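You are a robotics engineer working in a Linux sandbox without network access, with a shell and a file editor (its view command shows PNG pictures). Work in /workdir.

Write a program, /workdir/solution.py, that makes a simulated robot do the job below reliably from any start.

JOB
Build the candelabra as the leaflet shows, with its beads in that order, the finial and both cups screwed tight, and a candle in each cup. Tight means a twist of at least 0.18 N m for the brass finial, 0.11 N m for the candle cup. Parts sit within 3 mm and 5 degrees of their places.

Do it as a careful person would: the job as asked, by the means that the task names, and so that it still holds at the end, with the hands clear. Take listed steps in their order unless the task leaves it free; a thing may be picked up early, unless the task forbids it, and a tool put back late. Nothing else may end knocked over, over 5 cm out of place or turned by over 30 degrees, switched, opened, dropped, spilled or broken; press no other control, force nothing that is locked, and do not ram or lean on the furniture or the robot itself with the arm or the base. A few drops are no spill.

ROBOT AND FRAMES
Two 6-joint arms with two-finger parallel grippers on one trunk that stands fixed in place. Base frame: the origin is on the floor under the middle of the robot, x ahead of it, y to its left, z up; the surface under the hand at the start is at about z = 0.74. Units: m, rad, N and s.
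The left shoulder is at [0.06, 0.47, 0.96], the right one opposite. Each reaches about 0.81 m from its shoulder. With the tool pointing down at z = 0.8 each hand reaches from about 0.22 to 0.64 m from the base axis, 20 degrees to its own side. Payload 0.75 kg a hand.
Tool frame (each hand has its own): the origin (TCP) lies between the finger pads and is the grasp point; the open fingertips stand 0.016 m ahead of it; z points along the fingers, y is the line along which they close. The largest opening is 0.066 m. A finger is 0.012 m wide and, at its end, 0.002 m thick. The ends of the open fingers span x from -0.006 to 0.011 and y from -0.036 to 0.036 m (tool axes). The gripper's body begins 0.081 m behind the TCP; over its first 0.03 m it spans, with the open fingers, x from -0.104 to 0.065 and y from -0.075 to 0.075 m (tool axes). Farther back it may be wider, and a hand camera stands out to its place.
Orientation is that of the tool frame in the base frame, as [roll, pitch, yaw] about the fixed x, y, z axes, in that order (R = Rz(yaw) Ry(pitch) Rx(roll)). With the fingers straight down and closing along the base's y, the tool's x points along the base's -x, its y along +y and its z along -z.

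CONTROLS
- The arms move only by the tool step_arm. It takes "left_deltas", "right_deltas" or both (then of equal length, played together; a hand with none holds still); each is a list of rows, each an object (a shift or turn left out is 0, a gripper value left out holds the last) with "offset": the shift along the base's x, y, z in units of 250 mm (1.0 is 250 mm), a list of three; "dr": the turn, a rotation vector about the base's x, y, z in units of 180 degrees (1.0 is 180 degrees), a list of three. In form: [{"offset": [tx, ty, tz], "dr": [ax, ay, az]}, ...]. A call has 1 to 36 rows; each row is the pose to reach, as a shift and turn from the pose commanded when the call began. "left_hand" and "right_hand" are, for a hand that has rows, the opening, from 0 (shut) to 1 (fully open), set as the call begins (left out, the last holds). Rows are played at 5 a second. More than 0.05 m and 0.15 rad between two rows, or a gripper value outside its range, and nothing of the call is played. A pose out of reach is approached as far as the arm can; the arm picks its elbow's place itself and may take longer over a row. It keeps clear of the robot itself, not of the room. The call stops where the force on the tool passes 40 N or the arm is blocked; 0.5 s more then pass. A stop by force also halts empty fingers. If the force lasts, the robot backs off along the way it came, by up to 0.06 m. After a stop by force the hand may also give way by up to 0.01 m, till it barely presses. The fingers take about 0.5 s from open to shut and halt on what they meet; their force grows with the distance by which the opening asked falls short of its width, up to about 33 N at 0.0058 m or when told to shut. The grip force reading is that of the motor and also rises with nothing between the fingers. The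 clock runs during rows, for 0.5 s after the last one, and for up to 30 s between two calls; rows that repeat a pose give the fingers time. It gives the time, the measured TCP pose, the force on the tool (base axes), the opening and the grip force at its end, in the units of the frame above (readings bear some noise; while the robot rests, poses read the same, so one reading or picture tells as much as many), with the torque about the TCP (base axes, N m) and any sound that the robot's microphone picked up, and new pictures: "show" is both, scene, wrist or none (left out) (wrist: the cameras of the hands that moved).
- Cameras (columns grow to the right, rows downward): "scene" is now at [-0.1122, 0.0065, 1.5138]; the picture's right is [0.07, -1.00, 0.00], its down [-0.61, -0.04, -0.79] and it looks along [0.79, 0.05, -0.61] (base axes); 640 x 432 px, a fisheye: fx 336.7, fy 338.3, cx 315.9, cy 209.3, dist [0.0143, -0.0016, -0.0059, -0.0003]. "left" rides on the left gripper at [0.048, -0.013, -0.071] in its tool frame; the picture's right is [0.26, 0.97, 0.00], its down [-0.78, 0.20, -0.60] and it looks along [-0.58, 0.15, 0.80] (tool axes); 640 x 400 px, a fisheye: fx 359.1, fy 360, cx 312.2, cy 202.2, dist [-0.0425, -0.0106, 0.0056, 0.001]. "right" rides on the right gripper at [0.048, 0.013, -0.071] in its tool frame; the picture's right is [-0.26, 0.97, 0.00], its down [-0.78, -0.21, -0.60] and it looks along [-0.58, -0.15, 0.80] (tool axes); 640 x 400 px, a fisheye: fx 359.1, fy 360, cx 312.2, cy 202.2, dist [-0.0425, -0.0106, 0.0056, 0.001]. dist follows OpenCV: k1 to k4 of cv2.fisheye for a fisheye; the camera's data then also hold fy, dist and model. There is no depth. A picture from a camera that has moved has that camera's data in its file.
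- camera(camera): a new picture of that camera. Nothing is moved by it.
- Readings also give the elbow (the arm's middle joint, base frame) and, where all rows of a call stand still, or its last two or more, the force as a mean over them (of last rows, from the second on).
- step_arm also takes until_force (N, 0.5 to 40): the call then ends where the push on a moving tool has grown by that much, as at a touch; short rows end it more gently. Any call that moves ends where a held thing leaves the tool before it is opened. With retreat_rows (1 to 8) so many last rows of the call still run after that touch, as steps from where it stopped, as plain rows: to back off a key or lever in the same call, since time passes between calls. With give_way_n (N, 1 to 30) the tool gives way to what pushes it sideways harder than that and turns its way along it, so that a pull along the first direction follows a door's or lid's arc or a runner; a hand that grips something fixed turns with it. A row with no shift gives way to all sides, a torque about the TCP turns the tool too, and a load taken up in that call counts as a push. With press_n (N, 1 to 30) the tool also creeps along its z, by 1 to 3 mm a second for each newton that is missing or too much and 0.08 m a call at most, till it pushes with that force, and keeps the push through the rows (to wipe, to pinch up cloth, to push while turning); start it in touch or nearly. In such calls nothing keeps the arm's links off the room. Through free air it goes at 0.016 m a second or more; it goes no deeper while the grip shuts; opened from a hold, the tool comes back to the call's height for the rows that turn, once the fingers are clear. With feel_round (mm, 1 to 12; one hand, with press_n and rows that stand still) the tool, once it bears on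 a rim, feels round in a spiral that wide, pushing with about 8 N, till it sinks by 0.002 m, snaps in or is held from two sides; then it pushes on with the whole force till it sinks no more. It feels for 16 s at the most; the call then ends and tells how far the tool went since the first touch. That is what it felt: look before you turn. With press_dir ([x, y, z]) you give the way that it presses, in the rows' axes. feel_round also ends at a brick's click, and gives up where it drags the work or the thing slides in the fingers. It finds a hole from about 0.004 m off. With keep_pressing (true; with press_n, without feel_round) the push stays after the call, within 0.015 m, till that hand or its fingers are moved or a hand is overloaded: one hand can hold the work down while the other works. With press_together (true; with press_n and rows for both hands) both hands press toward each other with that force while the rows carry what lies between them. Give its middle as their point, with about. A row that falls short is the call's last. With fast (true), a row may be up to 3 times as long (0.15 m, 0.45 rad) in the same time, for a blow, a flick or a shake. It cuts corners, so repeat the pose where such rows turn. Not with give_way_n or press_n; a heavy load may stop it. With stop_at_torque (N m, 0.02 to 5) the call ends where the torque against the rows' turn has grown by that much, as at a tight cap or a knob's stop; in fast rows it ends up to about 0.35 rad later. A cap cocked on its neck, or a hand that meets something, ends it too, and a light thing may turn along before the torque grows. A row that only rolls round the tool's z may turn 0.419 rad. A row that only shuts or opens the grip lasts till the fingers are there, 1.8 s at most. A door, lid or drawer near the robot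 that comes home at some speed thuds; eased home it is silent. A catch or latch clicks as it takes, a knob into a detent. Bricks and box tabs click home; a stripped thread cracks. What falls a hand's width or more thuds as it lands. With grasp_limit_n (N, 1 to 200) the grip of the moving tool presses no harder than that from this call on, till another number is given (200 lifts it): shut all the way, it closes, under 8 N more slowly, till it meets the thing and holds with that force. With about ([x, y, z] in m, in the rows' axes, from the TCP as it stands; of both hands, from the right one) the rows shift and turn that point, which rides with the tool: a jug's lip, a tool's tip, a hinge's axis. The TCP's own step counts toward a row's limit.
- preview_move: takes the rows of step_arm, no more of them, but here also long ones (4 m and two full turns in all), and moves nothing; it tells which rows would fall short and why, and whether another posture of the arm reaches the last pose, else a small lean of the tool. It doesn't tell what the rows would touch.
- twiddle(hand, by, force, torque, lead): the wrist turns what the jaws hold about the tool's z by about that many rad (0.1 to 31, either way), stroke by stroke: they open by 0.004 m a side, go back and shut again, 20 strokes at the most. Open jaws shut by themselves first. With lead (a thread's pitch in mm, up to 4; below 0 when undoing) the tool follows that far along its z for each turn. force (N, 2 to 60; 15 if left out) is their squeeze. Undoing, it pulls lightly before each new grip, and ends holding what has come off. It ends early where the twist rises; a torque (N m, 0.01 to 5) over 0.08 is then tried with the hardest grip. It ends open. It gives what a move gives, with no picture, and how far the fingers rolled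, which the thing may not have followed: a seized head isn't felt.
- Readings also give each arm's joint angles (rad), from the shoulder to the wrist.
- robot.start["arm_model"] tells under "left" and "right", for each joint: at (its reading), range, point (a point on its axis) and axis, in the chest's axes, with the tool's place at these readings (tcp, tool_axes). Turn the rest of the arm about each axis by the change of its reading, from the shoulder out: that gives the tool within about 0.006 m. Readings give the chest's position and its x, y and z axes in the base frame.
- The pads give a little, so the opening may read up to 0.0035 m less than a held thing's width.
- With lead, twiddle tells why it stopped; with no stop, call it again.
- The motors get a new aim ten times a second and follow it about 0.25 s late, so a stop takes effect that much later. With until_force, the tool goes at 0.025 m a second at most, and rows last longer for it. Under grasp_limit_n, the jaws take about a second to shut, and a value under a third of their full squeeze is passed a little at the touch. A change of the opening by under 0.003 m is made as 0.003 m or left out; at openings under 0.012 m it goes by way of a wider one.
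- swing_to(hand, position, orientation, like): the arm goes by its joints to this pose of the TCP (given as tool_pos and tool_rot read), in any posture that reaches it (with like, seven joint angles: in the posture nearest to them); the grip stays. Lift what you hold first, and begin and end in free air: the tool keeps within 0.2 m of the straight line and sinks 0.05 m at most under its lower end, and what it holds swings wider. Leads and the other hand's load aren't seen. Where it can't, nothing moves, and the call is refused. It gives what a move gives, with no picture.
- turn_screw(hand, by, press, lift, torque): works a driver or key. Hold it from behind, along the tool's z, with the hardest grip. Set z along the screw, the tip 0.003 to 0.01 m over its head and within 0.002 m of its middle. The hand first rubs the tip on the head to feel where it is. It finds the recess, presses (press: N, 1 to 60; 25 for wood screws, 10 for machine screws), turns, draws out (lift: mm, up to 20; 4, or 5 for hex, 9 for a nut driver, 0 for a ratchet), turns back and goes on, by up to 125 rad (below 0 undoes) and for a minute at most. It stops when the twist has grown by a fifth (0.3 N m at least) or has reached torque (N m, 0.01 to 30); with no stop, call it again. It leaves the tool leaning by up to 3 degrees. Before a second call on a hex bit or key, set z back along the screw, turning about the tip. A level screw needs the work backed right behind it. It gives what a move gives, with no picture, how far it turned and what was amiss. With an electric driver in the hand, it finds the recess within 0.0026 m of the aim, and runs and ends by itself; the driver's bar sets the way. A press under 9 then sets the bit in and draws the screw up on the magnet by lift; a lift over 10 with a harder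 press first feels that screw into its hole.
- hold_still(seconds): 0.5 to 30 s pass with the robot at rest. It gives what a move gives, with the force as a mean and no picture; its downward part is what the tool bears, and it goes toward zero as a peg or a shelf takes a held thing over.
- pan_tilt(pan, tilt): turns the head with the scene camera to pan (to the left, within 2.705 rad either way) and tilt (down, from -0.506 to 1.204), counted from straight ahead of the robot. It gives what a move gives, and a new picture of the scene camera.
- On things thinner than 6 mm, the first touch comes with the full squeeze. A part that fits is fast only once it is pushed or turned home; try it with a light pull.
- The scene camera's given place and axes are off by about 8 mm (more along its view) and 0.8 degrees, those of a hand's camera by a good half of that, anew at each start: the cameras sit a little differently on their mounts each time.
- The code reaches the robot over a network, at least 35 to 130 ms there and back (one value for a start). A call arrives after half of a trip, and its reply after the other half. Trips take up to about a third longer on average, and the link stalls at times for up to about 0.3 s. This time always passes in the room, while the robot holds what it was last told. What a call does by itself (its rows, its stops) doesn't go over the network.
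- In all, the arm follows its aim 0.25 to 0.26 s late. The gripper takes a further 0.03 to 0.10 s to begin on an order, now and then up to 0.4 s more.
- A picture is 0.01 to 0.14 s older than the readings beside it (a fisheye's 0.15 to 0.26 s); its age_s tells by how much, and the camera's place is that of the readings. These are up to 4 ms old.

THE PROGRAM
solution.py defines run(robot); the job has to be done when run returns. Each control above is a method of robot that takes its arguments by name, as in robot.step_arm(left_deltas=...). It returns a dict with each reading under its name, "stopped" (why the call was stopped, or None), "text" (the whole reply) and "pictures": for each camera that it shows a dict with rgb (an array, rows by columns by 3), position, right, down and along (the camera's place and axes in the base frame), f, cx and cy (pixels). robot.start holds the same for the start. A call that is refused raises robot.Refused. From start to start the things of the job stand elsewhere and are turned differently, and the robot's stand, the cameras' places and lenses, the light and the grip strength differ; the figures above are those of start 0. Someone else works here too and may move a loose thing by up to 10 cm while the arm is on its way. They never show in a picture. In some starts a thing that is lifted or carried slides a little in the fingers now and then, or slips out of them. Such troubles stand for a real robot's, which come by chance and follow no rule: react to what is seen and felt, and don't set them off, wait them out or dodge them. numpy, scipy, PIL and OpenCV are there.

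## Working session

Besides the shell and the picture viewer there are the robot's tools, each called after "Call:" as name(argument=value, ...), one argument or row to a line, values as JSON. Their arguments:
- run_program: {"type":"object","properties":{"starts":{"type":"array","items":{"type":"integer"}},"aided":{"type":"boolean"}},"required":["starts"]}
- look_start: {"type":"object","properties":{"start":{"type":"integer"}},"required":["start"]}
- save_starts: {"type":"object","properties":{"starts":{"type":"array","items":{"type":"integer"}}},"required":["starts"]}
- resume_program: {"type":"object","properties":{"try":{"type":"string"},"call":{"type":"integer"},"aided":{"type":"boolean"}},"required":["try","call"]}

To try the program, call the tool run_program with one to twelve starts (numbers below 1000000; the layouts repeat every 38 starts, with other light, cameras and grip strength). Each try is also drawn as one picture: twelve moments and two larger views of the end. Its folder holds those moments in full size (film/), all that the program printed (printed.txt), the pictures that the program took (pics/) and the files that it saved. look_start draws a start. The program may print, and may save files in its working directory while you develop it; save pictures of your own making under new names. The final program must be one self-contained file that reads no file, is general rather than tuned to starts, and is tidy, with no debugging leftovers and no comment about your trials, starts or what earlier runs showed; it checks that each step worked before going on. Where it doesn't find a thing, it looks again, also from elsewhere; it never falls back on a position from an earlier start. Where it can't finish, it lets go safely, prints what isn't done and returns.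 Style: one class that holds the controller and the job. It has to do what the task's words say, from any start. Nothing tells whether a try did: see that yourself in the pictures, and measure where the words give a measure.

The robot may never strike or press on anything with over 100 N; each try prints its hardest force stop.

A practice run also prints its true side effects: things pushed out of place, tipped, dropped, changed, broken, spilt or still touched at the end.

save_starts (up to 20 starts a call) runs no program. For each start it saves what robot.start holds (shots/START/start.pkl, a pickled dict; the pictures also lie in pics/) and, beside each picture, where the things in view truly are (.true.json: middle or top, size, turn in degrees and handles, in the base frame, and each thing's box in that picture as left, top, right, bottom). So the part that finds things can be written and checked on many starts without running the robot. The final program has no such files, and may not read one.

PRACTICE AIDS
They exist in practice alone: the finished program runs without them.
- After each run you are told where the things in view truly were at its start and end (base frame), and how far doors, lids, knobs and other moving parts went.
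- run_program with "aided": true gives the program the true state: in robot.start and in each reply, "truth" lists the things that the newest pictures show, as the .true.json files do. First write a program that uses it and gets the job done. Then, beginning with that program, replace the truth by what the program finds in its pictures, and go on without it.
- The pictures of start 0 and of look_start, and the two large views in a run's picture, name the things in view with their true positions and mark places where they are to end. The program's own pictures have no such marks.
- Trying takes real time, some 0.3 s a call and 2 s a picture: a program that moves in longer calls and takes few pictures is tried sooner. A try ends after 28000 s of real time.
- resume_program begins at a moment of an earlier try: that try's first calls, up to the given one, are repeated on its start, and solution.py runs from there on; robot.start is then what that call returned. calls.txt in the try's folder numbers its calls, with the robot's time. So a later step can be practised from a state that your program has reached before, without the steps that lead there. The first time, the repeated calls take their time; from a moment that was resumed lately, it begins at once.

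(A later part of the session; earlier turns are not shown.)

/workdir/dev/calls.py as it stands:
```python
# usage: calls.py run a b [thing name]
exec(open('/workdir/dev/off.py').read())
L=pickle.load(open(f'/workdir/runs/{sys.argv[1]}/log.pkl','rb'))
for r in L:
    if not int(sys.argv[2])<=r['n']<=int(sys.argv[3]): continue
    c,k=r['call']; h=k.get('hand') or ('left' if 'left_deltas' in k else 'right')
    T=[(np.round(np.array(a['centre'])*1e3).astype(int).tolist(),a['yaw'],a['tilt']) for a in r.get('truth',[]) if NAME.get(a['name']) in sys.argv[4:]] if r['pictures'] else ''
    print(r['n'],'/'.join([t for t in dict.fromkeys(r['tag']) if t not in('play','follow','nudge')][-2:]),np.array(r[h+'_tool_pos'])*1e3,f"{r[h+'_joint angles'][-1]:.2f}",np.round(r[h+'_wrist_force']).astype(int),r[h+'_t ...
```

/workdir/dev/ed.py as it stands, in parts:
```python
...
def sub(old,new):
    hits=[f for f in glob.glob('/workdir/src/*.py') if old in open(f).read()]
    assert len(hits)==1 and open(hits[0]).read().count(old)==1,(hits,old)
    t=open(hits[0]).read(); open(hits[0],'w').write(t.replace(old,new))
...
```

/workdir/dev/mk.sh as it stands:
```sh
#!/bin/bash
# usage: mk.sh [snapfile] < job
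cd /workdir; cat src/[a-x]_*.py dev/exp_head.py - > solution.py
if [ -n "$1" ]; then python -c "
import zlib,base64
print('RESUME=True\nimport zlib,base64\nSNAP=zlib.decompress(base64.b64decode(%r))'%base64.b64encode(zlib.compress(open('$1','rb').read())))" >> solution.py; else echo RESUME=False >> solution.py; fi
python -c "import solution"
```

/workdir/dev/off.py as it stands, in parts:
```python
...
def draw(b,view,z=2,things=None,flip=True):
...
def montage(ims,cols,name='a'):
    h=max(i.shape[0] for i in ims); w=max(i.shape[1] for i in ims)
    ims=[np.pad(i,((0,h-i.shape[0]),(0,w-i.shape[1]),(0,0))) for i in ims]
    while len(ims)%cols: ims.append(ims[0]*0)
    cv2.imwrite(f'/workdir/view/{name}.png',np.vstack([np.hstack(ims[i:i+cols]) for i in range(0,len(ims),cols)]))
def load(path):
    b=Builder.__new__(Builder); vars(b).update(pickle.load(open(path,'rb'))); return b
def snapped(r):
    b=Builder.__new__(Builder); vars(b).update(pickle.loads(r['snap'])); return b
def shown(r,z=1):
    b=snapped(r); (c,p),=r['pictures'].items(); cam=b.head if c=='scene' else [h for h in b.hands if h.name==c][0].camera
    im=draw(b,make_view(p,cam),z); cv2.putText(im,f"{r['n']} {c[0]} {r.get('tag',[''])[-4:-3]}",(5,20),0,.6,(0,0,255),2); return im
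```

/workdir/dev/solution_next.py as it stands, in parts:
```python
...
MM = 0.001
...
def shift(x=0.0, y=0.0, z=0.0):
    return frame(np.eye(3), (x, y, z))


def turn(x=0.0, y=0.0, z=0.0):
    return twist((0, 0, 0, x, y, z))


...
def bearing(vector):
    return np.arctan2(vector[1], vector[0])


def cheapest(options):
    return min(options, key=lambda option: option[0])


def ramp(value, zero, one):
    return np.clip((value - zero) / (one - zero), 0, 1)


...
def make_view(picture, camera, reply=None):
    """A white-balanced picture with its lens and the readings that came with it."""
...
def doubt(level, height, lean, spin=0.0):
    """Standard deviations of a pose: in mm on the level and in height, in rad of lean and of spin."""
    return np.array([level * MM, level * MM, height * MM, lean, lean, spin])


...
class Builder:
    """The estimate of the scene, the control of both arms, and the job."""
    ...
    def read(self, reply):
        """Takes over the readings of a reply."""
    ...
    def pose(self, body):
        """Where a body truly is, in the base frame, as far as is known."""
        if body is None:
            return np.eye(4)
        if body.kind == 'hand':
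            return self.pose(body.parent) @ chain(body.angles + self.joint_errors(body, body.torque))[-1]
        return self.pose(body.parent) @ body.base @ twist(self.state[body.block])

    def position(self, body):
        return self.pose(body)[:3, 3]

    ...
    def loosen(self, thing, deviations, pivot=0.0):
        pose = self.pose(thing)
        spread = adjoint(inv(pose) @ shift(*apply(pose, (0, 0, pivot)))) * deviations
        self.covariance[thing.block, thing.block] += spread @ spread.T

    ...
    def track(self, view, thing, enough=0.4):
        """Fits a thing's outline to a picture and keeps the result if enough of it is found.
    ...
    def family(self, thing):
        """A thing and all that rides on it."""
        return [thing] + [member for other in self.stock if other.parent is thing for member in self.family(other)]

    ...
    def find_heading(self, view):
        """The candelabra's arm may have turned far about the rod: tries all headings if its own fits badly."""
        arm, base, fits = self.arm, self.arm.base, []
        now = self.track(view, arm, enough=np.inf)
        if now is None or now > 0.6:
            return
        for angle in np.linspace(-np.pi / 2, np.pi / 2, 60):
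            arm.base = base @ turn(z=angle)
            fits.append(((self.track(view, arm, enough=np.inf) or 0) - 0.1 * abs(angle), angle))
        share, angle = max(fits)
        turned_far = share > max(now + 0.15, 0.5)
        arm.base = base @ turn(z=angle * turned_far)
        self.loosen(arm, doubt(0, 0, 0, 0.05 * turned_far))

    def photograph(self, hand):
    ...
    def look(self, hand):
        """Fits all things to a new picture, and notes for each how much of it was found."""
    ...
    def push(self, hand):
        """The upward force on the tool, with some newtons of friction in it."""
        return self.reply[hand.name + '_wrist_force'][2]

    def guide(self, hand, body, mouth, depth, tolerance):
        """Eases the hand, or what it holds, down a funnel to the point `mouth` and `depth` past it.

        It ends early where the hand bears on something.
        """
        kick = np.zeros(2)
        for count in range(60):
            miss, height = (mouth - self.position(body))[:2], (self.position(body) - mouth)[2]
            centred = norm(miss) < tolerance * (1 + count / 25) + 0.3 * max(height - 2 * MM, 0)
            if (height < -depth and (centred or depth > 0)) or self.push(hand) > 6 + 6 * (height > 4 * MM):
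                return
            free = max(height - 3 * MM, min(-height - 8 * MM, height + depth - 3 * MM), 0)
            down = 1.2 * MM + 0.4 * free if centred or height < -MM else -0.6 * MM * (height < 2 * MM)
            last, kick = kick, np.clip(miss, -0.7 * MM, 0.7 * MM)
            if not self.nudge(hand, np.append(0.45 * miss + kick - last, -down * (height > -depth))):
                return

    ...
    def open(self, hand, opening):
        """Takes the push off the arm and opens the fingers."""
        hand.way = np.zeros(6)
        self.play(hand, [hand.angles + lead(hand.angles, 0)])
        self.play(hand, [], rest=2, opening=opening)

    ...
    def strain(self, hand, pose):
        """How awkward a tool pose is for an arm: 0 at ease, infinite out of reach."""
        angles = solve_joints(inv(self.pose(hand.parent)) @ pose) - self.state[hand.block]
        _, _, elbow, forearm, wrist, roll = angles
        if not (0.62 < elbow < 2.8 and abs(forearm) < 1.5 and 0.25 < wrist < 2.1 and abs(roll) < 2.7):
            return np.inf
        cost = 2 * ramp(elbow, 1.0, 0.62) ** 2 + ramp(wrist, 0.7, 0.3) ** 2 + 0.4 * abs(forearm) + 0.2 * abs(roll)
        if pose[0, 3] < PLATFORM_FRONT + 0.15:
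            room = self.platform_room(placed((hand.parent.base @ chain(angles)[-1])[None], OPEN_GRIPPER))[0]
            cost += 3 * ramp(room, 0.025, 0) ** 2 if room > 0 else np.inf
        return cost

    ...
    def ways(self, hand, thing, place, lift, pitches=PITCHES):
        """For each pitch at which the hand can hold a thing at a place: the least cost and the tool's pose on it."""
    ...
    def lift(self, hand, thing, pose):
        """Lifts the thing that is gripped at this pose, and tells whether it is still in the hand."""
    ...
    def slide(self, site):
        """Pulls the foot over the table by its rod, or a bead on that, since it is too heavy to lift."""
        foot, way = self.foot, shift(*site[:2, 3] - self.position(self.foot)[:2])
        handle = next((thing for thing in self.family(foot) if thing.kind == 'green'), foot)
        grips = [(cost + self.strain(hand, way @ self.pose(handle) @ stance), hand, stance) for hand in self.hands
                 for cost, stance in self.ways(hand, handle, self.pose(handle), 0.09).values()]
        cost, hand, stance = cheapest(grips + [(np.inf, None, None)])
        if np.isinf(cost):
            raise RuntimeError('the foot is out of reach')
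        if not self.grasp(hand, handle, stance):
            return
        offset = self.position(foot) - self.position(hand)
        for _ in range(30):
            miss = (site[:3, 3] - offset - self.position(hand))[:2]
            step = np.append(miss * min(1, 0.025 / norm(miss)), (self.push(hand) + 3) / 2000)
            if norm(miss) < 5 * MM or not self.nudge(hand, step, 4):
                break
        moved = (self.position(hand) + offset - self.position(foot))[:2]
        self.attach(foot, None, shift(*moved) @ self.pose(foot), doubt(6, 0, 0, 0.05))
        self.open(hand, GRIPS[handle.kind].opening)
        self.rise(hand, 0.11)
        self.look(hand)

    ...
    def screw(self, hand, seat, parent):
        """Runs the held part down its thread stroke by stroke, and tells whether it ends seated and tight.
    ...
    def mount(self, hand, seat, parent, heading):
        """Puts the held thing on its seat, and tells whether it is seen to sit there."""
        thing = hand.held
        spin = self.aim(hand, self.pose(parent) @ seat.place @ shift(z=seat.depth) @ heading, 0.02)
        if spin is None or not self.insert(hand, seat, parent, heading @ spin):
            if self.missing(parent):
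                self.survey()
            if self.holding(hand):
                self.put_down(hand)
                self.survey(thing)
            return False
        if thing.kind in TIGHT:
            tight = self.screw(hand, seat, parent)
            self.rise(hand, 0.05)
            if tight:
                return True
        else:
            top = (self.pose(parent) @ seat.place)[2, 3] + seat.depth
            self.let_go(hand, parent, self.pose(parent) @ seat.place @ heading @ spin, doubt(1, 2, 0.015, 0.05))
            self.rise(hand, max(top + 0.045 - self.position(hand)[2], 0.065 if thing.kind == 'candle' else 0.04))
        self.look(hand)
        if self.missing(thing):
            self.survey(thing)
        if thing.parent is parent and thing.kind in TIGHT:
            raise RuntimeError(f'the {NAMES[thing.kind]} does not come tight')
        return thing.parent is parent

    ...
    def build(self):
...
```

View /workdir/view/a.png

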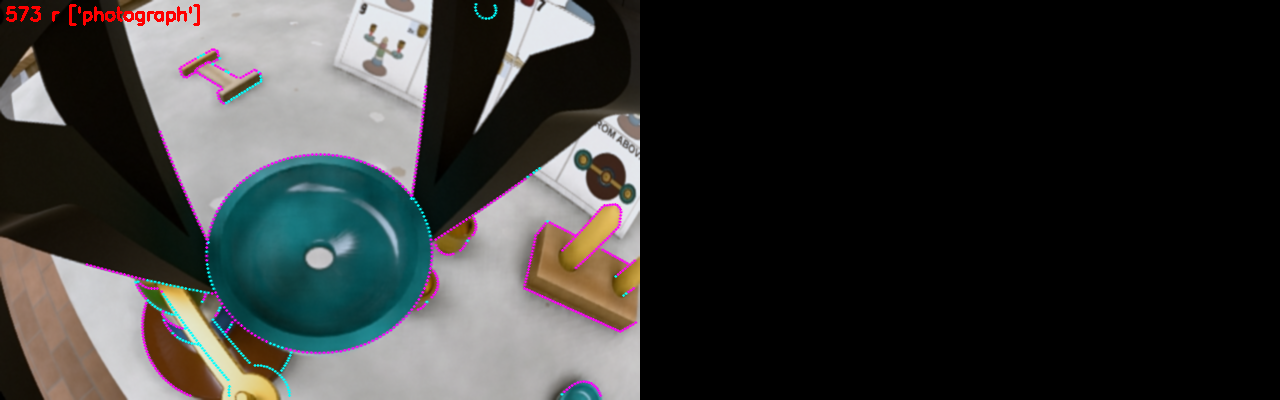

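```bash
cd /workdir; export OMP_NUM_THREADS=1; cat > /tmp/a.py <<'E'
exec(open('/workdir/dev/off.py').read())
L=pickle.load(open('/workdir/runs/037_start233/log.pkl','rb'))
sel=[]
for r in L:
    if 'snap' in r and 530<r['n']<1230 and ('insert' in r['tag'] or 'mount' in r['tag'][-6:] and 'close_views' not in r['tag'] and 'put_down' not in r['tag'] and 'survey' not in r['tag']):
        b=snapped(r); b.read(r)
        T=[a for a in r['truth'] if a['name']=='candelabra arm']
        print(r['n'],r['tag'][:3],b.arm.found and round(b.arm.found,2),b.foot.found and round(b.foot.found,2),b.position(b.arm)*1e3,round(bearing(b.pose(b.arm)[:3,0])*57.3,1),[(np.array(a['centre'])*1e3,a['yaw']) for a in T],np.sqrt(np.diag(b.covariance)[b.arm.block])*1e3)
        if 'insert' in r['tag']: sel.append(r)
montage([shown(r,1) for r in [sel[1],sel[4],sel[7],sel[8]]],2)
E
python /tmp/a.py
```

```text
571 ['mount', 'insert', 'vantages'] None 0.83 [346.   29.4 852.2] 86.9 [(array([346.,  28., 862.]), -96.0)] [ 0.2  0.1  0.2  9.7  4.2 24.3]
573 ['insert', 'look', 'look'] 0.12 0.97 [346.   29.3 852.2] 87.0 [(array([346.,  28., 862.]), -96.0)] [ 0.2  0.1  0.2  9.7  4.2 23.9]
652 ['mount', 'insert', 'vantages'] None None [346.3  29.4 852.1] 86.9 [(array([346.,  28., 862.]), -96.0)] [ 0.2  0.1  0.2  9.7  4.1 22.2]
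654 ['insert', 'look', 'look'] 0.09 0.98 [346.3  29.4 852.1] 86.9 [(array([346.,  28., 862.]), -96.0)] [ 0.2  0.1  0.2  9.7  4.1 21.8]
729 ['mount', 'insert', 'vantages'] None None [346.6  29.2 852. ] 86.8 [(array([346.,  28., 862.]), -96.0)] [ 0.2  0.1  0.2  9.7  3.8 20.2]
731 ['insert', 'look', 'look'] 0.03 0.98 [346.7  29.1 852. ] 86.8 [(array([346.,  28., 862.]), -96.0)] [ 0.2  0.1  0.2  9.7  3.8 19.9]
805 ['mount', 'insert', 'vantages'] None None [346.8  29.1 851.9] 86.6 [(array([346.,  28., 862.]), -96.0)] [ 0.2  0.1  0.2  9.7  3.7 18.4]
807 ['insert', 'look', 'look'] 0.08 0.96 [346.8  29.1 851.9] 86.6 [(array([346.,  28., 862.]), -96.0)] [ 0.2  0.1  0.2  9.7  3.7 18.2]
888 ['mount', 'insert', 'vantages'] None None [346.9  29.  851.9] 86.5 [(array([346.,  28., 862.]), -96.0)] [ 0.2  0.1  0.2  9.6  3.5 17.4]
890 ['insert', 'look', 'look'] 0.12 0.97 [346.9  29.  851.9] 86.5 [(array([346.,  28., 862.]), -96.0)] [ 0.2  0.1  0.2  9.6  3.5 17.2]
971 ['mount', 'insert', 'vantages'] None None [346.9  29.  851.8] 86.4 [(array([346.,  28., 862.]), -96.0)] [ 0.2  0.1  0.2  9.6  3.3 16.4]
973 ['insert', 'look', 'look'] 0.13 0.95 [346.9  29.  851.8] 86.4 [(array([346.,  28., 862.]), -96.0)] [ 0.2  0.1  0.2  9.6  3.3 16.3]
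1053 ['mount', 'insert', 'vantages'] None None [347.   29.1 851.8] 86.3 [(array([346.,  28., 862.]), -96.0)] [ 0.2  0.1  0.2  9.6  3.3 15.4]
1055 ['insert', 'look', 'look'] 0.17 0.94 [346.8  28.2 851.8] 88.2 [(array([346.,  28., 862.]), -96.0)] [ 0.2  0.1  0.2  9.6  3.3 15.4]
1137 ['mount', 'insert', 'vantages'] None None [346.4  28.3 851.7] 80.3 [(array([346.,  28., 862.]), -96.0)] [ 0.1  0.1  0.2  9.1  2.2 14.8]
1139 ['insert', 'look', 'look'] 0.6 0.88 [346.7  28.7 851.7] 83.8 [(array([346.,  28., 862.]), -96.0)] [ 0.1  0.1  0.2  9.   2.2 14.7]
1151 ['insert', 'look', 'look'] None None [346.7  28.9 851.7] 83.8 [(array([346.,  28., 862.]), -96.0)] [ 0.1  0.1  0.2  9.   2.2 14.7]
1190 ['mount', 'insert', 'vantages'] None None [347.1  29.  851.7] 84.0 [(array([346.,  28., 862.]), -96.0)] [ 0.1  0.1  0.2  8.2  2.1 14.5]
1192 ['insert', 'look', 'look'] 0.96 None [347.2  29.2 851.7] 83.9 [(array([346.,  28., 862.]), -96.0)] [ 0.1  0.1  0.2  8.2  2.1 14.5]
1201 ['insert', 'look', 'look'] 0.78 None [347.1  29.2 851.6] 83.9 [(array([346.,  28., 862.]), -96.0)] [ 0.1  0.1  0.2  8.2  2.  14.5]
```

View /workdir/view/a.png

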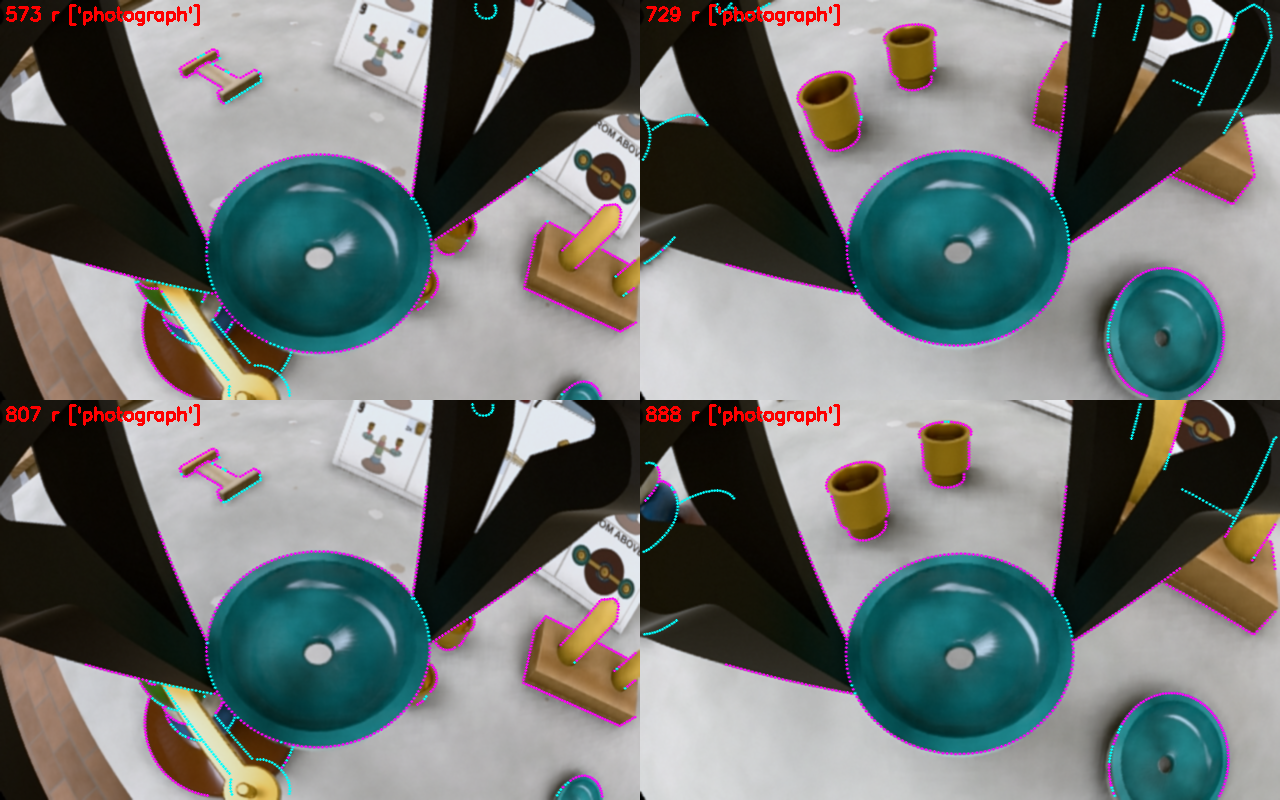

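```bash
cd /workdir; export OMP_NUM_THREADS=1; cat dev/ed.py; cat > /tmp/e.py <<'E'
exec(open('/workdir/dev/ed.py').read())
sub('''        if now is None or now > 0.6:
            return
        for angle''','''        if now is None or now > 0.6:
            return
        self.loosen(arm, doubt(0, 0, 0, 0.03))
        for angle''')
sub('''        turned_far = share > max(now + 0.15, 0.5)
        arm.base = base @ turn(z=angle * turned_far)
        self.loosen(arm, doubt(0, 0, 0, 0.05 * turned_far))
''','''        arm.base = base @ turn(z=angle * (share > max(now + 0.15, 0.5)))
''')
sub('''            tight = self.screw(hand, seat, parent)
''','''            tight = self.screw(hand, seat, parent)
            self.loosen(self.foot, doubt(1, 0, 0, 0.05))
''')
sub('''        """Pulls the foot over the table by its rod, or a bead on that, since it is too heavy to lift."""
        foot, way = self.foot, shift(*site[:2, 3] - self.position(self.foot)[:2])
        handle = next((thing for thing in self.family(foot) if thing.kind == 'green'), foot)
        grips = [(cost + self.strain(hand, way @ self.pose(handle) @ stance), hand, stance) for hand in self.hands
                 for cost, stance in self.ways(hand, handle, self.pose(handle), 0.09).values()]
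        cost, hand, stance = cheapest(grips + [(np.inf, None, None)])
''','''        """Pulls the foot, too heavy to lift, by its rod or a bead on that toward a site, as far as one hand gets."""
        foot, way = self.foot, site[:3, 3] - self.position(self.foot)
        handle = next((thing for thing in self.family(foot) if thing.kind == 'green'), foot)
        grips = [(cost + self.strain(hand, shift(*share * way) @ self.pose(handle) @ stance) - 20 * share,
                  hand, stance, self.position(foot) + share * way) for hand in self.hands
                 for cost, stance in self.ways(hand, handle, self.pose(handle), 0.09).values()
                 for share in np.linspace(0.1, 1, 10)]
        cost, hand, stance, end = cheapest(grips + [(np.inf, None, None, None)])
''')
sub('''            miss = (site[:3, 3] - offset - self.position(hand))[:2]''','''            miss = (end - offset - self.position(hand))[:2]''')
E
python /tmp/e.py
cat > /tmp/a.py <<'E'
exec(open('/workdir/dev/off.py').read())
L=pickle.load(open('/workdir/runs/037_start233/log.pkl','rb'))
for r in L:
    if r['n'] in (573,654,731,807,890,973,1055):
        b=Builder.__new__(Builder); vars(b).update(pickle.loads(r['pre'])); b.read(r); h=b.hands[1]
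        b.photograph=lambda hand: make_view(r['pictures'][hand.name],hand.camera,r)
        b.look(h); print(r['n'],b.arm.found,b.foot.found,round(bearing(b.pose(b.arm)[:3,0])*57.3,1))
E
python /tmp/a.py
```

```text
import glob
def sub(old,new):
    hits=[f for f in glob.glob('/workdir/src/*.py') if old in open(f).read()]
    assert len(hits)==1 and open(hits[0]).read().count(old)==1,(hits,old)
    t=open(hits[0]).read(); open(hits[0],'w').write(t.replace(old,new))
def method(name,new):
    import re
    for f in glob.glob('/workdir/src/*.py'):
        t=open(f).read(); m=re.search(r'^    def %s\(.*?(?=^\n    (def|@|#)|\Z)'%name,t,re.S|re.M)
        if m: open(f,'w').write(t[:m.start()]+new.lstrip('\n')+t[m.end():]); return
    assert 0,name
573 0.1593741673137711 0.9787234042553191 87.5
654 0.15972134055656959 0.9835519263168141 86.9
731 0.526826223122572 0.9811320754716981 83.8
807 0.5174800351966248 0.9450463513351769 83.6
890 0.5187774862146838 0.8905581628988424 83.5
973 0.5732444224968157 0.9559279064110118 83.7
1055 0.17748889693790343 0.9416455296675287 89.8
```

```bash
cd /workdir; export OMP_NUM_THREADS=1; cat > /tmp/a.py <<'E'
exec(open('/workdir/dev/off.py').read())
L=pickle.load(open('/workdir/runs/037_start233/log.pkl','rb')); ims=[]
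for r in L:
    if r['n'] in (573,654,1055,1139):
        b=Builder.__new__(Builder); vars(b).update(pickle.loads(r['pre'])); b.read(r); h=b.hands[1]
        v=make_view(r['pictures'][h.name],h.camera,r); base=b.arm.base
        for lo in (0,0.03):
            b.loosen(b.arm,doubt(0,0,0,lo)); out=[]
            for a in np.arange(-9,9.1,1.5):
                b.arm.base=base@turn(z=np.radians(a)); out.append(round(float(b.track(v,b.arm,enough=9) or 0),2))
            print(r['n'],lo,out)
        b.arm.base=base@turn(z=np.radians(-3)); b.track(v,b.foot); print(b.track(v,b.arm))
        if r['n']==573: ims.append(draw(b,v,4)[1000:1600,400:1400])
montage(ims,1)
E
python /tmp/a.py; sed -n '/^def edges/,/^def on_level/p' src/c_vision.py
```

```text
573 0 [0.06, 0.06, 0.08, 0.41, 0.51, 0.33, 0.13, 0.11, 0.1, 0.11, 0.16, 0.15, 0.17]
573 0.03 [0.54, 0.54, 0.54, 0.53, 0.54, 0.53, 0.15, 0.16, 0.15, 0.16, 0.16, 0.14, 0.14]
0.5468901073243173
654 0 [0.07, 0.08, 0.08, 0.33, 0.43, 0.3, 0.09, 0.07, 0.06, 0.12, 0.2, 0.19, 0.2]
654 0.03 [0.41, 0.41, 0.38, 0.43, 0.43, 0.43, 0.14, 0.16, 0.19, 0.17, 0.2, 0.19, 0.19]
0.4444884653681536
1055 0 [0.09, 0.08, 0.09, 0.2, 0.57, 0.34, 0.14, 0.1, 0.1, 0.08, 0.16, 0.2, 0.18]
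1055 0.03 [0.57, 0.57, 0.57, 0.56, 0.57, 0.57, 0.57, 0.58, 0.57, 0.18, 0.18, 0.18, 0.16]
0.5916551959096443
1139 0 [0.59, 0.59, 0.6, 0.6, 0.59, 0.51, 0.6, 0.6, 0.6, 0.6, 0.62, 0.6, 0.6]
1139 0.03 [0.59, 0.58, 0.61, 0.6, 0.15, 0.58, 0.62, 0.59, 0.6, 0.6, 0.59, 0.61, 0.15]
0.5915756718705173
def edges(view, line, reach):
    """For each outline point: the distance outward to the best edge, its weight, and if the robot hides it."""
    steps = np.arange(-2 * reach - 6, 2 * reach + 7) / 2
    pixels = line.pixels[:, None] + line.normals[:, None] * steps[:, None]
    rgb, own, dark = sample(view.rgb, pixels), own_colour(view, line, pixels), sample(mask(view, 'black'), pixels)
    change = norm(rgb[:, 6:-4] - rgb[:, 4:-6], axis=2)
    inside, outside = np.maximum(own[:, :-12], own[:, 2:-10]), np.minimum(own[:, 12:], own[:, 10:-2])
    cream, bore, black = (line.colours[:, None] == name for name in ('cream', 'bore', 'black'))
    dark = dark * ~(bore | black)
    like = np.clip(inside - outside, 0, 1)
    like = np.where(cream, 0.7 * like + 0.3 * inside, np.where(bore, ramp(like, 0, 0.3), like))
    like *= 1 - np.maximum(dark[:, 12:], dark[:, 9:-3])
    here = change[:, 1:-1]
    score = like * here / (here + np.where(cream | bore, 0.03, 0.08))
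    score *= (here >= change[:, 2:]) & (here >= change[:, :-2])
    steps, rows = steps[6:-6], np.arange(len(score))
    best = (score * (1 - 0.3 * (steps / reach) ** 2)).argmax(1)
    before, peak, after = (change[rows, best + k] for k in range(3))
    distance = steps[best] + np.clip((after - before) / (2 * peak - before - after + 1e-9), -1, 1) / 4
    return distance, ramp(score[rows, best], 0.08, 0.35), dark[:, 2 * reach + 12] > 0.5


def best_shift(view, line, reach):
    """The shift in the picture that best puts the outline round the right colours."""
    step = 1 + reach // 15
    shifts = np.mgrid[-reach:reach + 1:step, -reach:reach + 1:step].reshape(2, -1).T
    pixels, across = line.pixels[:, None] + shifts, line.normals[:, None] * (1 + step)
    score = (own_colour(view, line, pixels - across) - own_colour(view, line, pixels + across)).mean(0)
    return shifts[(score - 0.05 * (norm(shifts, axis=1) / reach) ** 2).argmax()]


def lens_slopes(view, line):
    """Outward motion of the outline per error of the lens: its middle (2), its scale (2) and its blur."""
    return np.c_[line.normals, line.normals * (line.pixels - view.middle), np.ones(len(line.pixels))]


def slopes(view, line):
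    """Outward motion of the outline, in pixels, per motion in the camera's frame (6) and lens error (5)."""
    pixels = project(view, line.points)
    rate = np.stack([((project(view, line.points + step) - pixels) * line.normals).sum(1)
                     for step in np.eye(3) * 1e-6], 1) * 1e6
    return np.c_[rate, np.cross(line.points, rate), lens_slopes(view, line)]


def patches(view, colour):
    """The pixels of each connected patch of a colour."""
    _, labels, stats, _ = cv2.connectedComponentsWithStats((mask(view, colour) > 0.5).astype(np.uint8))
    return [np.argwhere(labels[y:y + high, x:x + wide] == label)[:, ::-1] + (x, y)
            for label, (x, y, wide, high, area) in enumerate(stats) if label and 12 < area < 20000]
```

View /workdir/view/a.png

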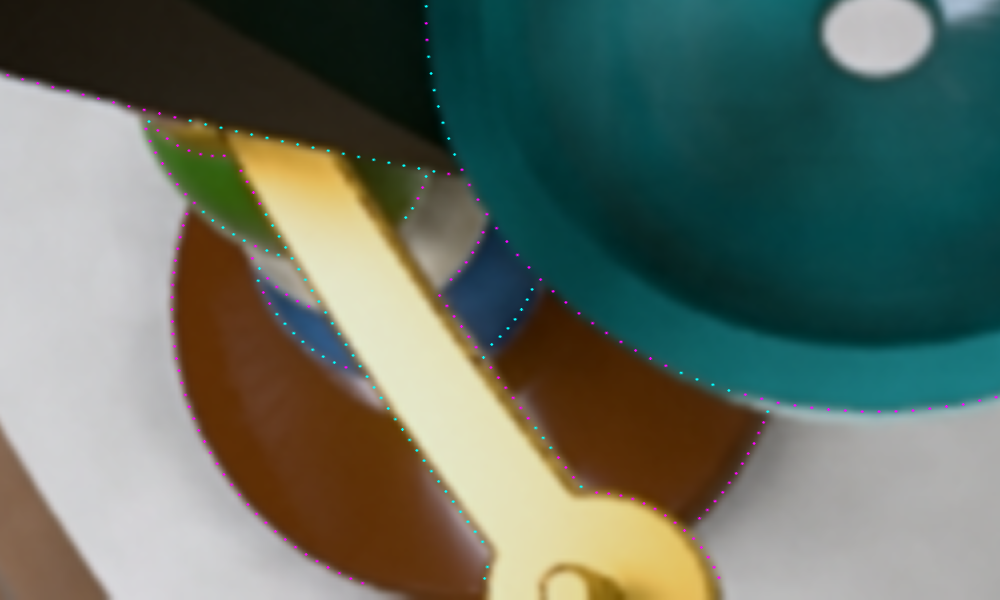

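```bash
cd /workdir; export OMP_NUM_THREADS=1; cat > /tmp/e.py <<'E'
exec(open('/workdir/dev/ed.py').read())
sub('''or 0) - 0.1 * abs(angle), angle))''','''or 0) - 0.25 * np.sqrt(abs(angle)), angle))''')
sub('''        arm.base = base @ turn(z=angle * (share > max(now + 0.15, 0.5)))
''','''        arm.base = base
        if share > max(now + 0.08, 0.35):
            arm.base = base @ turn(z=angle)
            self.track(view, arm)
''')
sub('''may have turned far about the rod''','''may have turned about the rod''')
E
python /tmp/e.py
cat > /tmp/a.py <<'E'
exec(open('/workdir/dev/off.py').read())
# replay all looks with the arm on; report where the heading search changes things
import os
for d in sorted(glob.glob('/workdir/runs/037_start*')):
    L=pickle.load(open(d+'/log.pkl','rb')); n=0; out=[]
    for r in L:
        if 'pre' not in r: continue
        b=Builder.__new__(Builder); vars(b).update(pickle.loads(r['pre']))
        if b.arm.parent is not b.foot: continue
        o=snapped(r)
        b.read(r); (c,p),=r['pictures'].items(); h=[h for h in b.hands if h.name==c][0]
        v=make_view(p,h.camera,r); now=b.track(v,b.arm,9)
        if now is None or now>.6: continue
        b.photograph=lambda hand: v
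        T=[a['yaw'] for a in r['truth'] if a['name']=='candelabra arm']
        if not T: continue
        e=lambda b: round((bearing(b.pose(b.arm)[:3,0])*57.3-T[0]+90)%180-90,1)
        e0=e(b); b.look(h); n+=1
        if max(abs(e(b)),abs(e(o)))>1.5 or min(b.arm.found or 1,o.arm.found or 1)<.33: out.append(f"{r['n']}:{r['tag'][-4]} pre {e0} old {e(o)}/{o.arm.found or -1:.2f} new {e(b)}/{b.arm.found or -1:.2f}")
    print(d[-3:],n,*out,sep=' | ',flush=True)
E
timeout 560 python /tmp/a.py
```

```text
200 | 2
211 | 1
222 | 1
233 | 12 | 573:photograph pre 2.9 old 3.0/0.12 new -0.4/0.54 | 654:photograph pre 2.9 old 2.9/0.09 new -0.1/0.43 | 731:photograph pre 2.8 old 2.8/0.03 new -0.3/0.50 | 807:photograph pre 2.6 old 2.6/0.08 new -0.5/0.49 | 890:photograph pre 2.5 old 2.5/0.12 new -0.4/0.52 | 973:photograph pre 2.4 old 2.4/0.13 new -0.3/0.57 | 1055:photograph pre 2.3 old 4.2/0.17 new -0.2/0.58
244 | 0
255 | 0
266 | 2
277 | 1
t36 | 3
t59 | 1
```

```bash
cd /workdir; for d in runs/037_start*; do echo "${d##*_} $(grep '   in ' $d/steps.txt | sed -E 's/.*\[ *[-0-9.]+ +[-0-9.]+ +([-0-9.]+) *\] of ([0-9.]+) calls ([0-9]+) F ([-0-9.]+).*/\1\/\2(\4)/' | tr '\n' ' ')"; done; grep -n -B3 -A2 thud runs/037_start211/steps.txt | cut -c1-200; grep -B3 -A3 'joint 2' runs/037_start277/steps.txt | cut -c1-330
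```

```text
start200 -105./104.0(1.2) -101.2/100.0(6.8) -82.8/85.0(8.3) -46.1/47.0(7.8) -37.2/39.0(6.4) -3.4/15.0(6.5) -12.9/15.0(6.9) -13.3/15.0(8.7) -5.9/12.0(8.0) -5.5/12.0(8.0) -19./21.0(7.0) -19.7/21.0(7.5) 
start211 -0.9/117.0(9.1) -16.5/117.0(9.5) -95.4/95.0(1.7) -82.5/85.0(6.7) -44.9/47.0(6.2) -37.3/39.0(8.3) -5.1/15.0(11.2) -13.4/15.0(6.3) -13.5/15.0(10.0) -4.8/12.0(8.7) -5.2/12.0(6.2) -19.2/21.0(10.0) -19.8/21.0(8.3) 
start222 -98.8/98.0(0.9) -94.7/94.0(1.6) -81.8/85.0(9.6) -45.9/47.0(9.1) -36./39.0(8.1) -3.8/15.0(10.2) -13.8/15.0(6.4) -12.1/15.0(10.6) -5.4/12.0(9.2) -4.5/12.0(8.0) -19.6/21.0(8.3) -18.5/21.0(7.4) 
start233 -99.6/98.0(1.3) -95.3/95.0(3.0) -82./85.0(6.7) -45.9/47.0(6.2) -35.7/39.0(7.8) -4.3/15.0(7.5) -13./15.0(7.6) -13./15.0(6.1) -5./12.0(6.1) -4.4/12.0(10.5) -18.2/21.0(7.1) -18.9/21.0(6.4) 
start244 -98.3/98.0(3.9) -94./94.0(2.6) -82.1/85.0(8.5) -45.5/47.0(6.2) -36./39.0(9.3) -3.8/15.0(8.3) -13.8/15.0(7.2) -12.6/15.0(12.7) -5.8/12.0(6.9) -4.5/12.0(6.8) -19.9/21.0(8.3) -18.6/21.0(8.8) 
start255 
start266 -109.8/108.0(1.4) -99.3/101.0(8.1) -82.4/85.0(6.5) -47.4/47.0(8.5) -37.5/39.0(11.3) -3.7/15.0(7.1) -14.3/15.0(9.4) -13.4/15.0(10.7) -4.8/12.0(6.2) -5.4/12.0(7.0) -19.6/21.0(6.5) -19.4/21.0(6.3) 
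start277 -99.6/99.0(3.3) -93.6/94.0(7.2) -82.6/85.0(6.2) -46.1/47.0(7.9) -37.4/39.0(7.1) -3.6/15.0(8.0) -13.4/15.0(13.5) -12.6/15.0(6.9) -4.4/12.0(7.7) -5./12.0(6.8) -19.4/21.0(8.9) -19.3/21.0(7.1) 
start36 -108.2/107.0(2.4) -95.3/95.0(0.7) -80.4/85.0(7.1) -46./47.0(6.4) -36.4/39.0(8.8) -4.1/15.0(8.6) -13.3/15.0(11.4) -12.4/12.0(1.8) -5.5/12.0(10.2) -4.4/12.0(8.7) -19.3/21.0(7.6) -17.6/21.0(6.1) 
start59 -103.8/103.0(1.5) -97.3/97.0(1.4) -82.7/85.0(7.5) -46.9/47.0(7.5) -37.8/39.0(7.9) -4./15.0(11.6) -13.3/15.0(7.1) -13.8/15.0(7.6) -5./12.0(8.2) -5.1/12.0(8.3) -19.6/21.0(7.3) -20./21.0(8.6) 
7- 129 pick blue left 0.5 [316.6 367.2 740. ] calls 18 gap 51.8 found 0.67 [ 3.5 -0.3 10. ] [-28.3   1. ] roll 2.63
8- 154   in [ 0.6 -2.1 -0.9] of 117.0 calls 16 F 9.1 found 0.79 1.0 None [ 5.3 -0.2 13.6] [-30.1   0.3]
9- 183   in [  0.   -1.4 -16.5] of 117.0 calls 17 F 9.5 found 0.8 None None [ 5.3 -0.2 13.6] [-30.1   0.3]
10: 185   # ['heard: thud'] ['let_go', 'open', 'play']
11- 187 mounted blue found None [ 0. -0.  0.] T(289,-102,768 y78 t0) 
12- 187 == cream t=313 real=431 cpu=38
 959   tight 0.18 11 16 13 23 22 grip 28.1
 962 mounted cup found 0.62 [-0.   0.1  0.4] T(328,-192,864 y127 t0) T(410,-166,740 y27 t0)
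 962 == cup t=1138 real=1564 cpu=82
 969   # ['left hand out of reach, approached as far as the arm can: row 1 (row 1: joint 2 at its end (1 is at the shoulder); short by 0.004 m and 0.0 rad)'] ['guide', 'nudge', 'play']
 972 pick cup left 0.95 [575.2 -69.  740. ] calls 10 gap 29.8 found 0.94 [13.3 -0.  18.4] [-53.8  -0.1] roll -0.2
 995 put cup [399.9 -31.5 740. ]
1012 pick cup right 0.0 [399.9 -31.5 740. ] calls 17 gap 29.0 found 0.79 [ 0.2 -0.1  7.5] [0.3 0.2] roll 0.05
```

```bash
cd /workdir; export OMP_NUM_THREADS=1; python dev/calls.py 037_start211 172 186 | cut -c1-120; python dev/calls.py 037_start277 963 971 | cut -c1-120; cat > /tmp/a.py <<'E'
exec(open('/workdir/dev/off.py').read())
np.set_printoptions(precision=3)
L=pickle.load(open('/workdir/runs/037_start277/log.pkl','rb'))
for s in ('left','right'):
    m=L[0]['arm_model'][s]; print([j['range'] for j in m['joints']] if 'joints' in m else m)
for r in L[965:971]: print(r['n'],r['left_joint angles'])
b=snapped(L[966]) if 'snap' in L[966] else None
E
python /tmp/a.py
```

```text
172 guide/send [288.1 -98.4 923.7] -0.01 [1 0 1] -0.02 g51.8/33  
173 guide/send [288.  -98.4 920.9] -0.01 [0 2 1] -0.03 g51.8/32  
174 guide/send [288.  -98.5 918.8] -0.01 [-1  5  0] 0.0 g51.8/33  
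175 guide/send [288.1 -98.7 917.5] -0.01 [-1  4  1] 0.01 g51.8/33  
176 guide/send [288.2 -98.7 917.4] -0.01 [-1  4 -1] 0.0 g51.8/33  
177 guide/send [288.5 -99.3 916.1] -0.01 [-2  4  1] -0.01 g51.8/32  
178 guide/send [288.7 -99.8 916.1] -0.01 [-1  1  2] -0.01 g51.8/33  
179 guide/send [288.6 -99.8 915.1] -0.01 [-1  0  2] 0.01 g51.8/33  
180 guide/send [288.4 -99.3 912.3] -0.01 [ 0 -3  1] -0.02 g51.8/33  
181 guide/send [288.4 -99.  910.3] -0.01 [ 1 -2  1] 0.0 g51.8/33  
182 guide/send [288.2 -98.8 907.6] -0.01 [ 0 -1  4] 0.0 g51.8/33  
183 guide/send [ 288.8 -100.   907.6] -0.01 [-1  1 10] -0.02 g51.8/33  
184 open/send [288.3 -98.7 905.6] -0.01 [ 0  2 -2] -0.01 g51.8/33  
185 open/send [288.9 -98.7 906.2] -0.01 [-3  5 -2] 0.0 g65.8/0  
186 move/send [289.2 -99.  946. ] -0.02 [ 0  0 -3] 0.02 g65.8/0  
963 travel/anchor [ 325.8 -180.6  938.6] 0.14 [0 0 0] -0.01 g44.4/0  
964 travel/send [ 301.9 -572.3 1050. ] 0.02 [ 4 -2  2] -0.01 g44.4/0  
965 travel/send [572.1 -66.3 829.5] 0.17 [-8  9  2] 0.03 g45.4/0  
966 photograph/send [572.1 -67.2 830.2] 0.16 [-3  3  2] -0.02 g45.4/0  []
967 move/send [573.4 -67.9 785.1] 0.18 [-8 10  3] 0.01 g45.4/0  
968 photograph/send [573.5 -68.2 785.4] 0.18 [-8  9  3] -0.03 g45.4/0  []
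969 guide/send [573.  -68.  781.9] 0.18 [-8  9  4] 0.05 g45.4/0  
970 shut/send [573.9 -68.5 781.7] 0.20 [-7  9  2] 0.02 g29.8/28  
971 move/send [571.4 -65.9 804.7] 0.20 [  8 -10  -5] -0.04 g29.8/28  
{'at': [0.97738, 0.63181, 0.0, 0.97128, 0.00017, 1.55439, 0.97424], 'range': [[-3.05433, 3.05433], [-1.81514, 1.22173], [0.0, 0.0], [0.03491, 3.10669], [-3.05433, 3.05433], [-1.8326, 2.19911], [-3.05433, 3.05433]], 'point': [[0.06, 0.47, -0.048], [0.06, 0.47, 0.0], [0.06, 0.47, 0.0], [0.186, 0.2833, 0.2069], [0.2977, 0.1175, 0.2004], [0.3536, 0.0347, 0.1972], [0.3527, 0.036, 0.0925]], 'axis': [[0.0, 0.0, -1.0], [0.8291, 0.5592, 0.0], [0.0, 0.0, 0.0], [0.8291, 0.5592, 0.0], [-0.5589, 0.8286, 0.0323], [0.8291, 0.5592, -0.0002], [0.0091, -0.0131, 0.9999]], 'slides': [False, False, False, False, False, False, False], 'tcp': [0.3519, 0.0373, -0.0025], 'tool_axes': [[-1.0, 0.0023, 0.0083], [0.0024, 0.9999, 0.0131], [-0.0083, 0.0131, -0.9999]]}
{'at': [0.30718, -0.01484, 0.0, 1.55928, -0.00192, 1.60745, 0.30439], 'range': [[-3.05433, 3.05433], [-1.81514, 1.22173], [0.0, 0.0], [0.03491, 3.10669], [-3.05433, 3.05433], [-1.8326, 2.19911], [-3.05433, 3.05433]], 'point': [[0.06, -0.47, -0.0481], [0.06, -0.47, 0.0], [0.06, -0.47, 0.0], [0.1125, -0.4533, 0.3008], [0.3031, -0.3929, 0.3061], [0.3984, -0.3627, 0.3088], [0.3974, -0.3632, 0.204]], 'axis': [[0.0, 0.0, 1.0], [-0.3023, 0.9532, 0.0], [0.0, 0.0, 0.0], [-0.3023, 0.9532, 0.0], [0.9529, 0.3022, 0.0264], [-0.3022, 0.9532, -0.0019], [-0.0092, -0.0049, -0.9999]], 'slides': [False, False, False, False, False, False, False], 'tcp': [0.3966, -0.3637, 0.109], 'tool_axes': [[-1.0, -0.0018, 0.0084], [-0.0019, 1.0, -0.0049], [-0.0084, -0.0049, -1.0]]}
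965 [0.813, 1.11, 0.0, 0.771, -0.063, 0.326, 0.175]
966 [0.813, 1.114, 0.0, 0.764, -0.054, 0.326, 0.164]
967 [0.815, 1.216, 0.0, 0.705, -0.073, 0.293, 0.185]
968 [0.815, 1.216, 0.0, 0.703, -0.075, 0.293, 0.185]
969 [0.815, 1.225, 0.0, 0.7, -0.075, 0.29, 0.185]
970 [0.815, 1.229, 0.0, 0.693, -0.089, 0.291, 0.199]
```

```bash
cd /workdir; export OMP_NUM_THREADS=1; cat > /tmp/e.py <<'E'
exec(open('/workdir/dev/ed.py').read())
sub('''        _, _, elbow, forearm, wrist, roll = angles''','''        _, shoulder, elbow, forearm, wrist, roll = angles''')
sub('''0.4 * abs(forearm) + 0.2 * abs(roll)
''','''0.4 * abs(forearm) + 0.2 * abs(roll)
        cost += 10 * ramp(shoulder, 1.17, 1.25) ** 2
''')
sub('''            if (height < -depth and (centred or depth > 0)) or self.push(hand) > 6 + 6 * (height > 4 * MM):
                return
            free = max(height - 3 * MM, min(-height - 8 * MM, height + depth - 3 * MM), 0)
''','''            free = max(height - 3 * MM, min(-height - 8 * MM, height + depth - 3 * MM), 0)
            if (height < -depth and (centred or depth > 0)) or self.push(hand) > (12 if free > MM else 6):
                return
''')
E
python /tmp/e.py; dev/mk.sh <<'E'
def job(s,robot): s.build()
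E
df -h /workdir | tail -1; du -sh runs
```

```text
/dev/vda        252G   16G   66G  19% /
14G	runs
```

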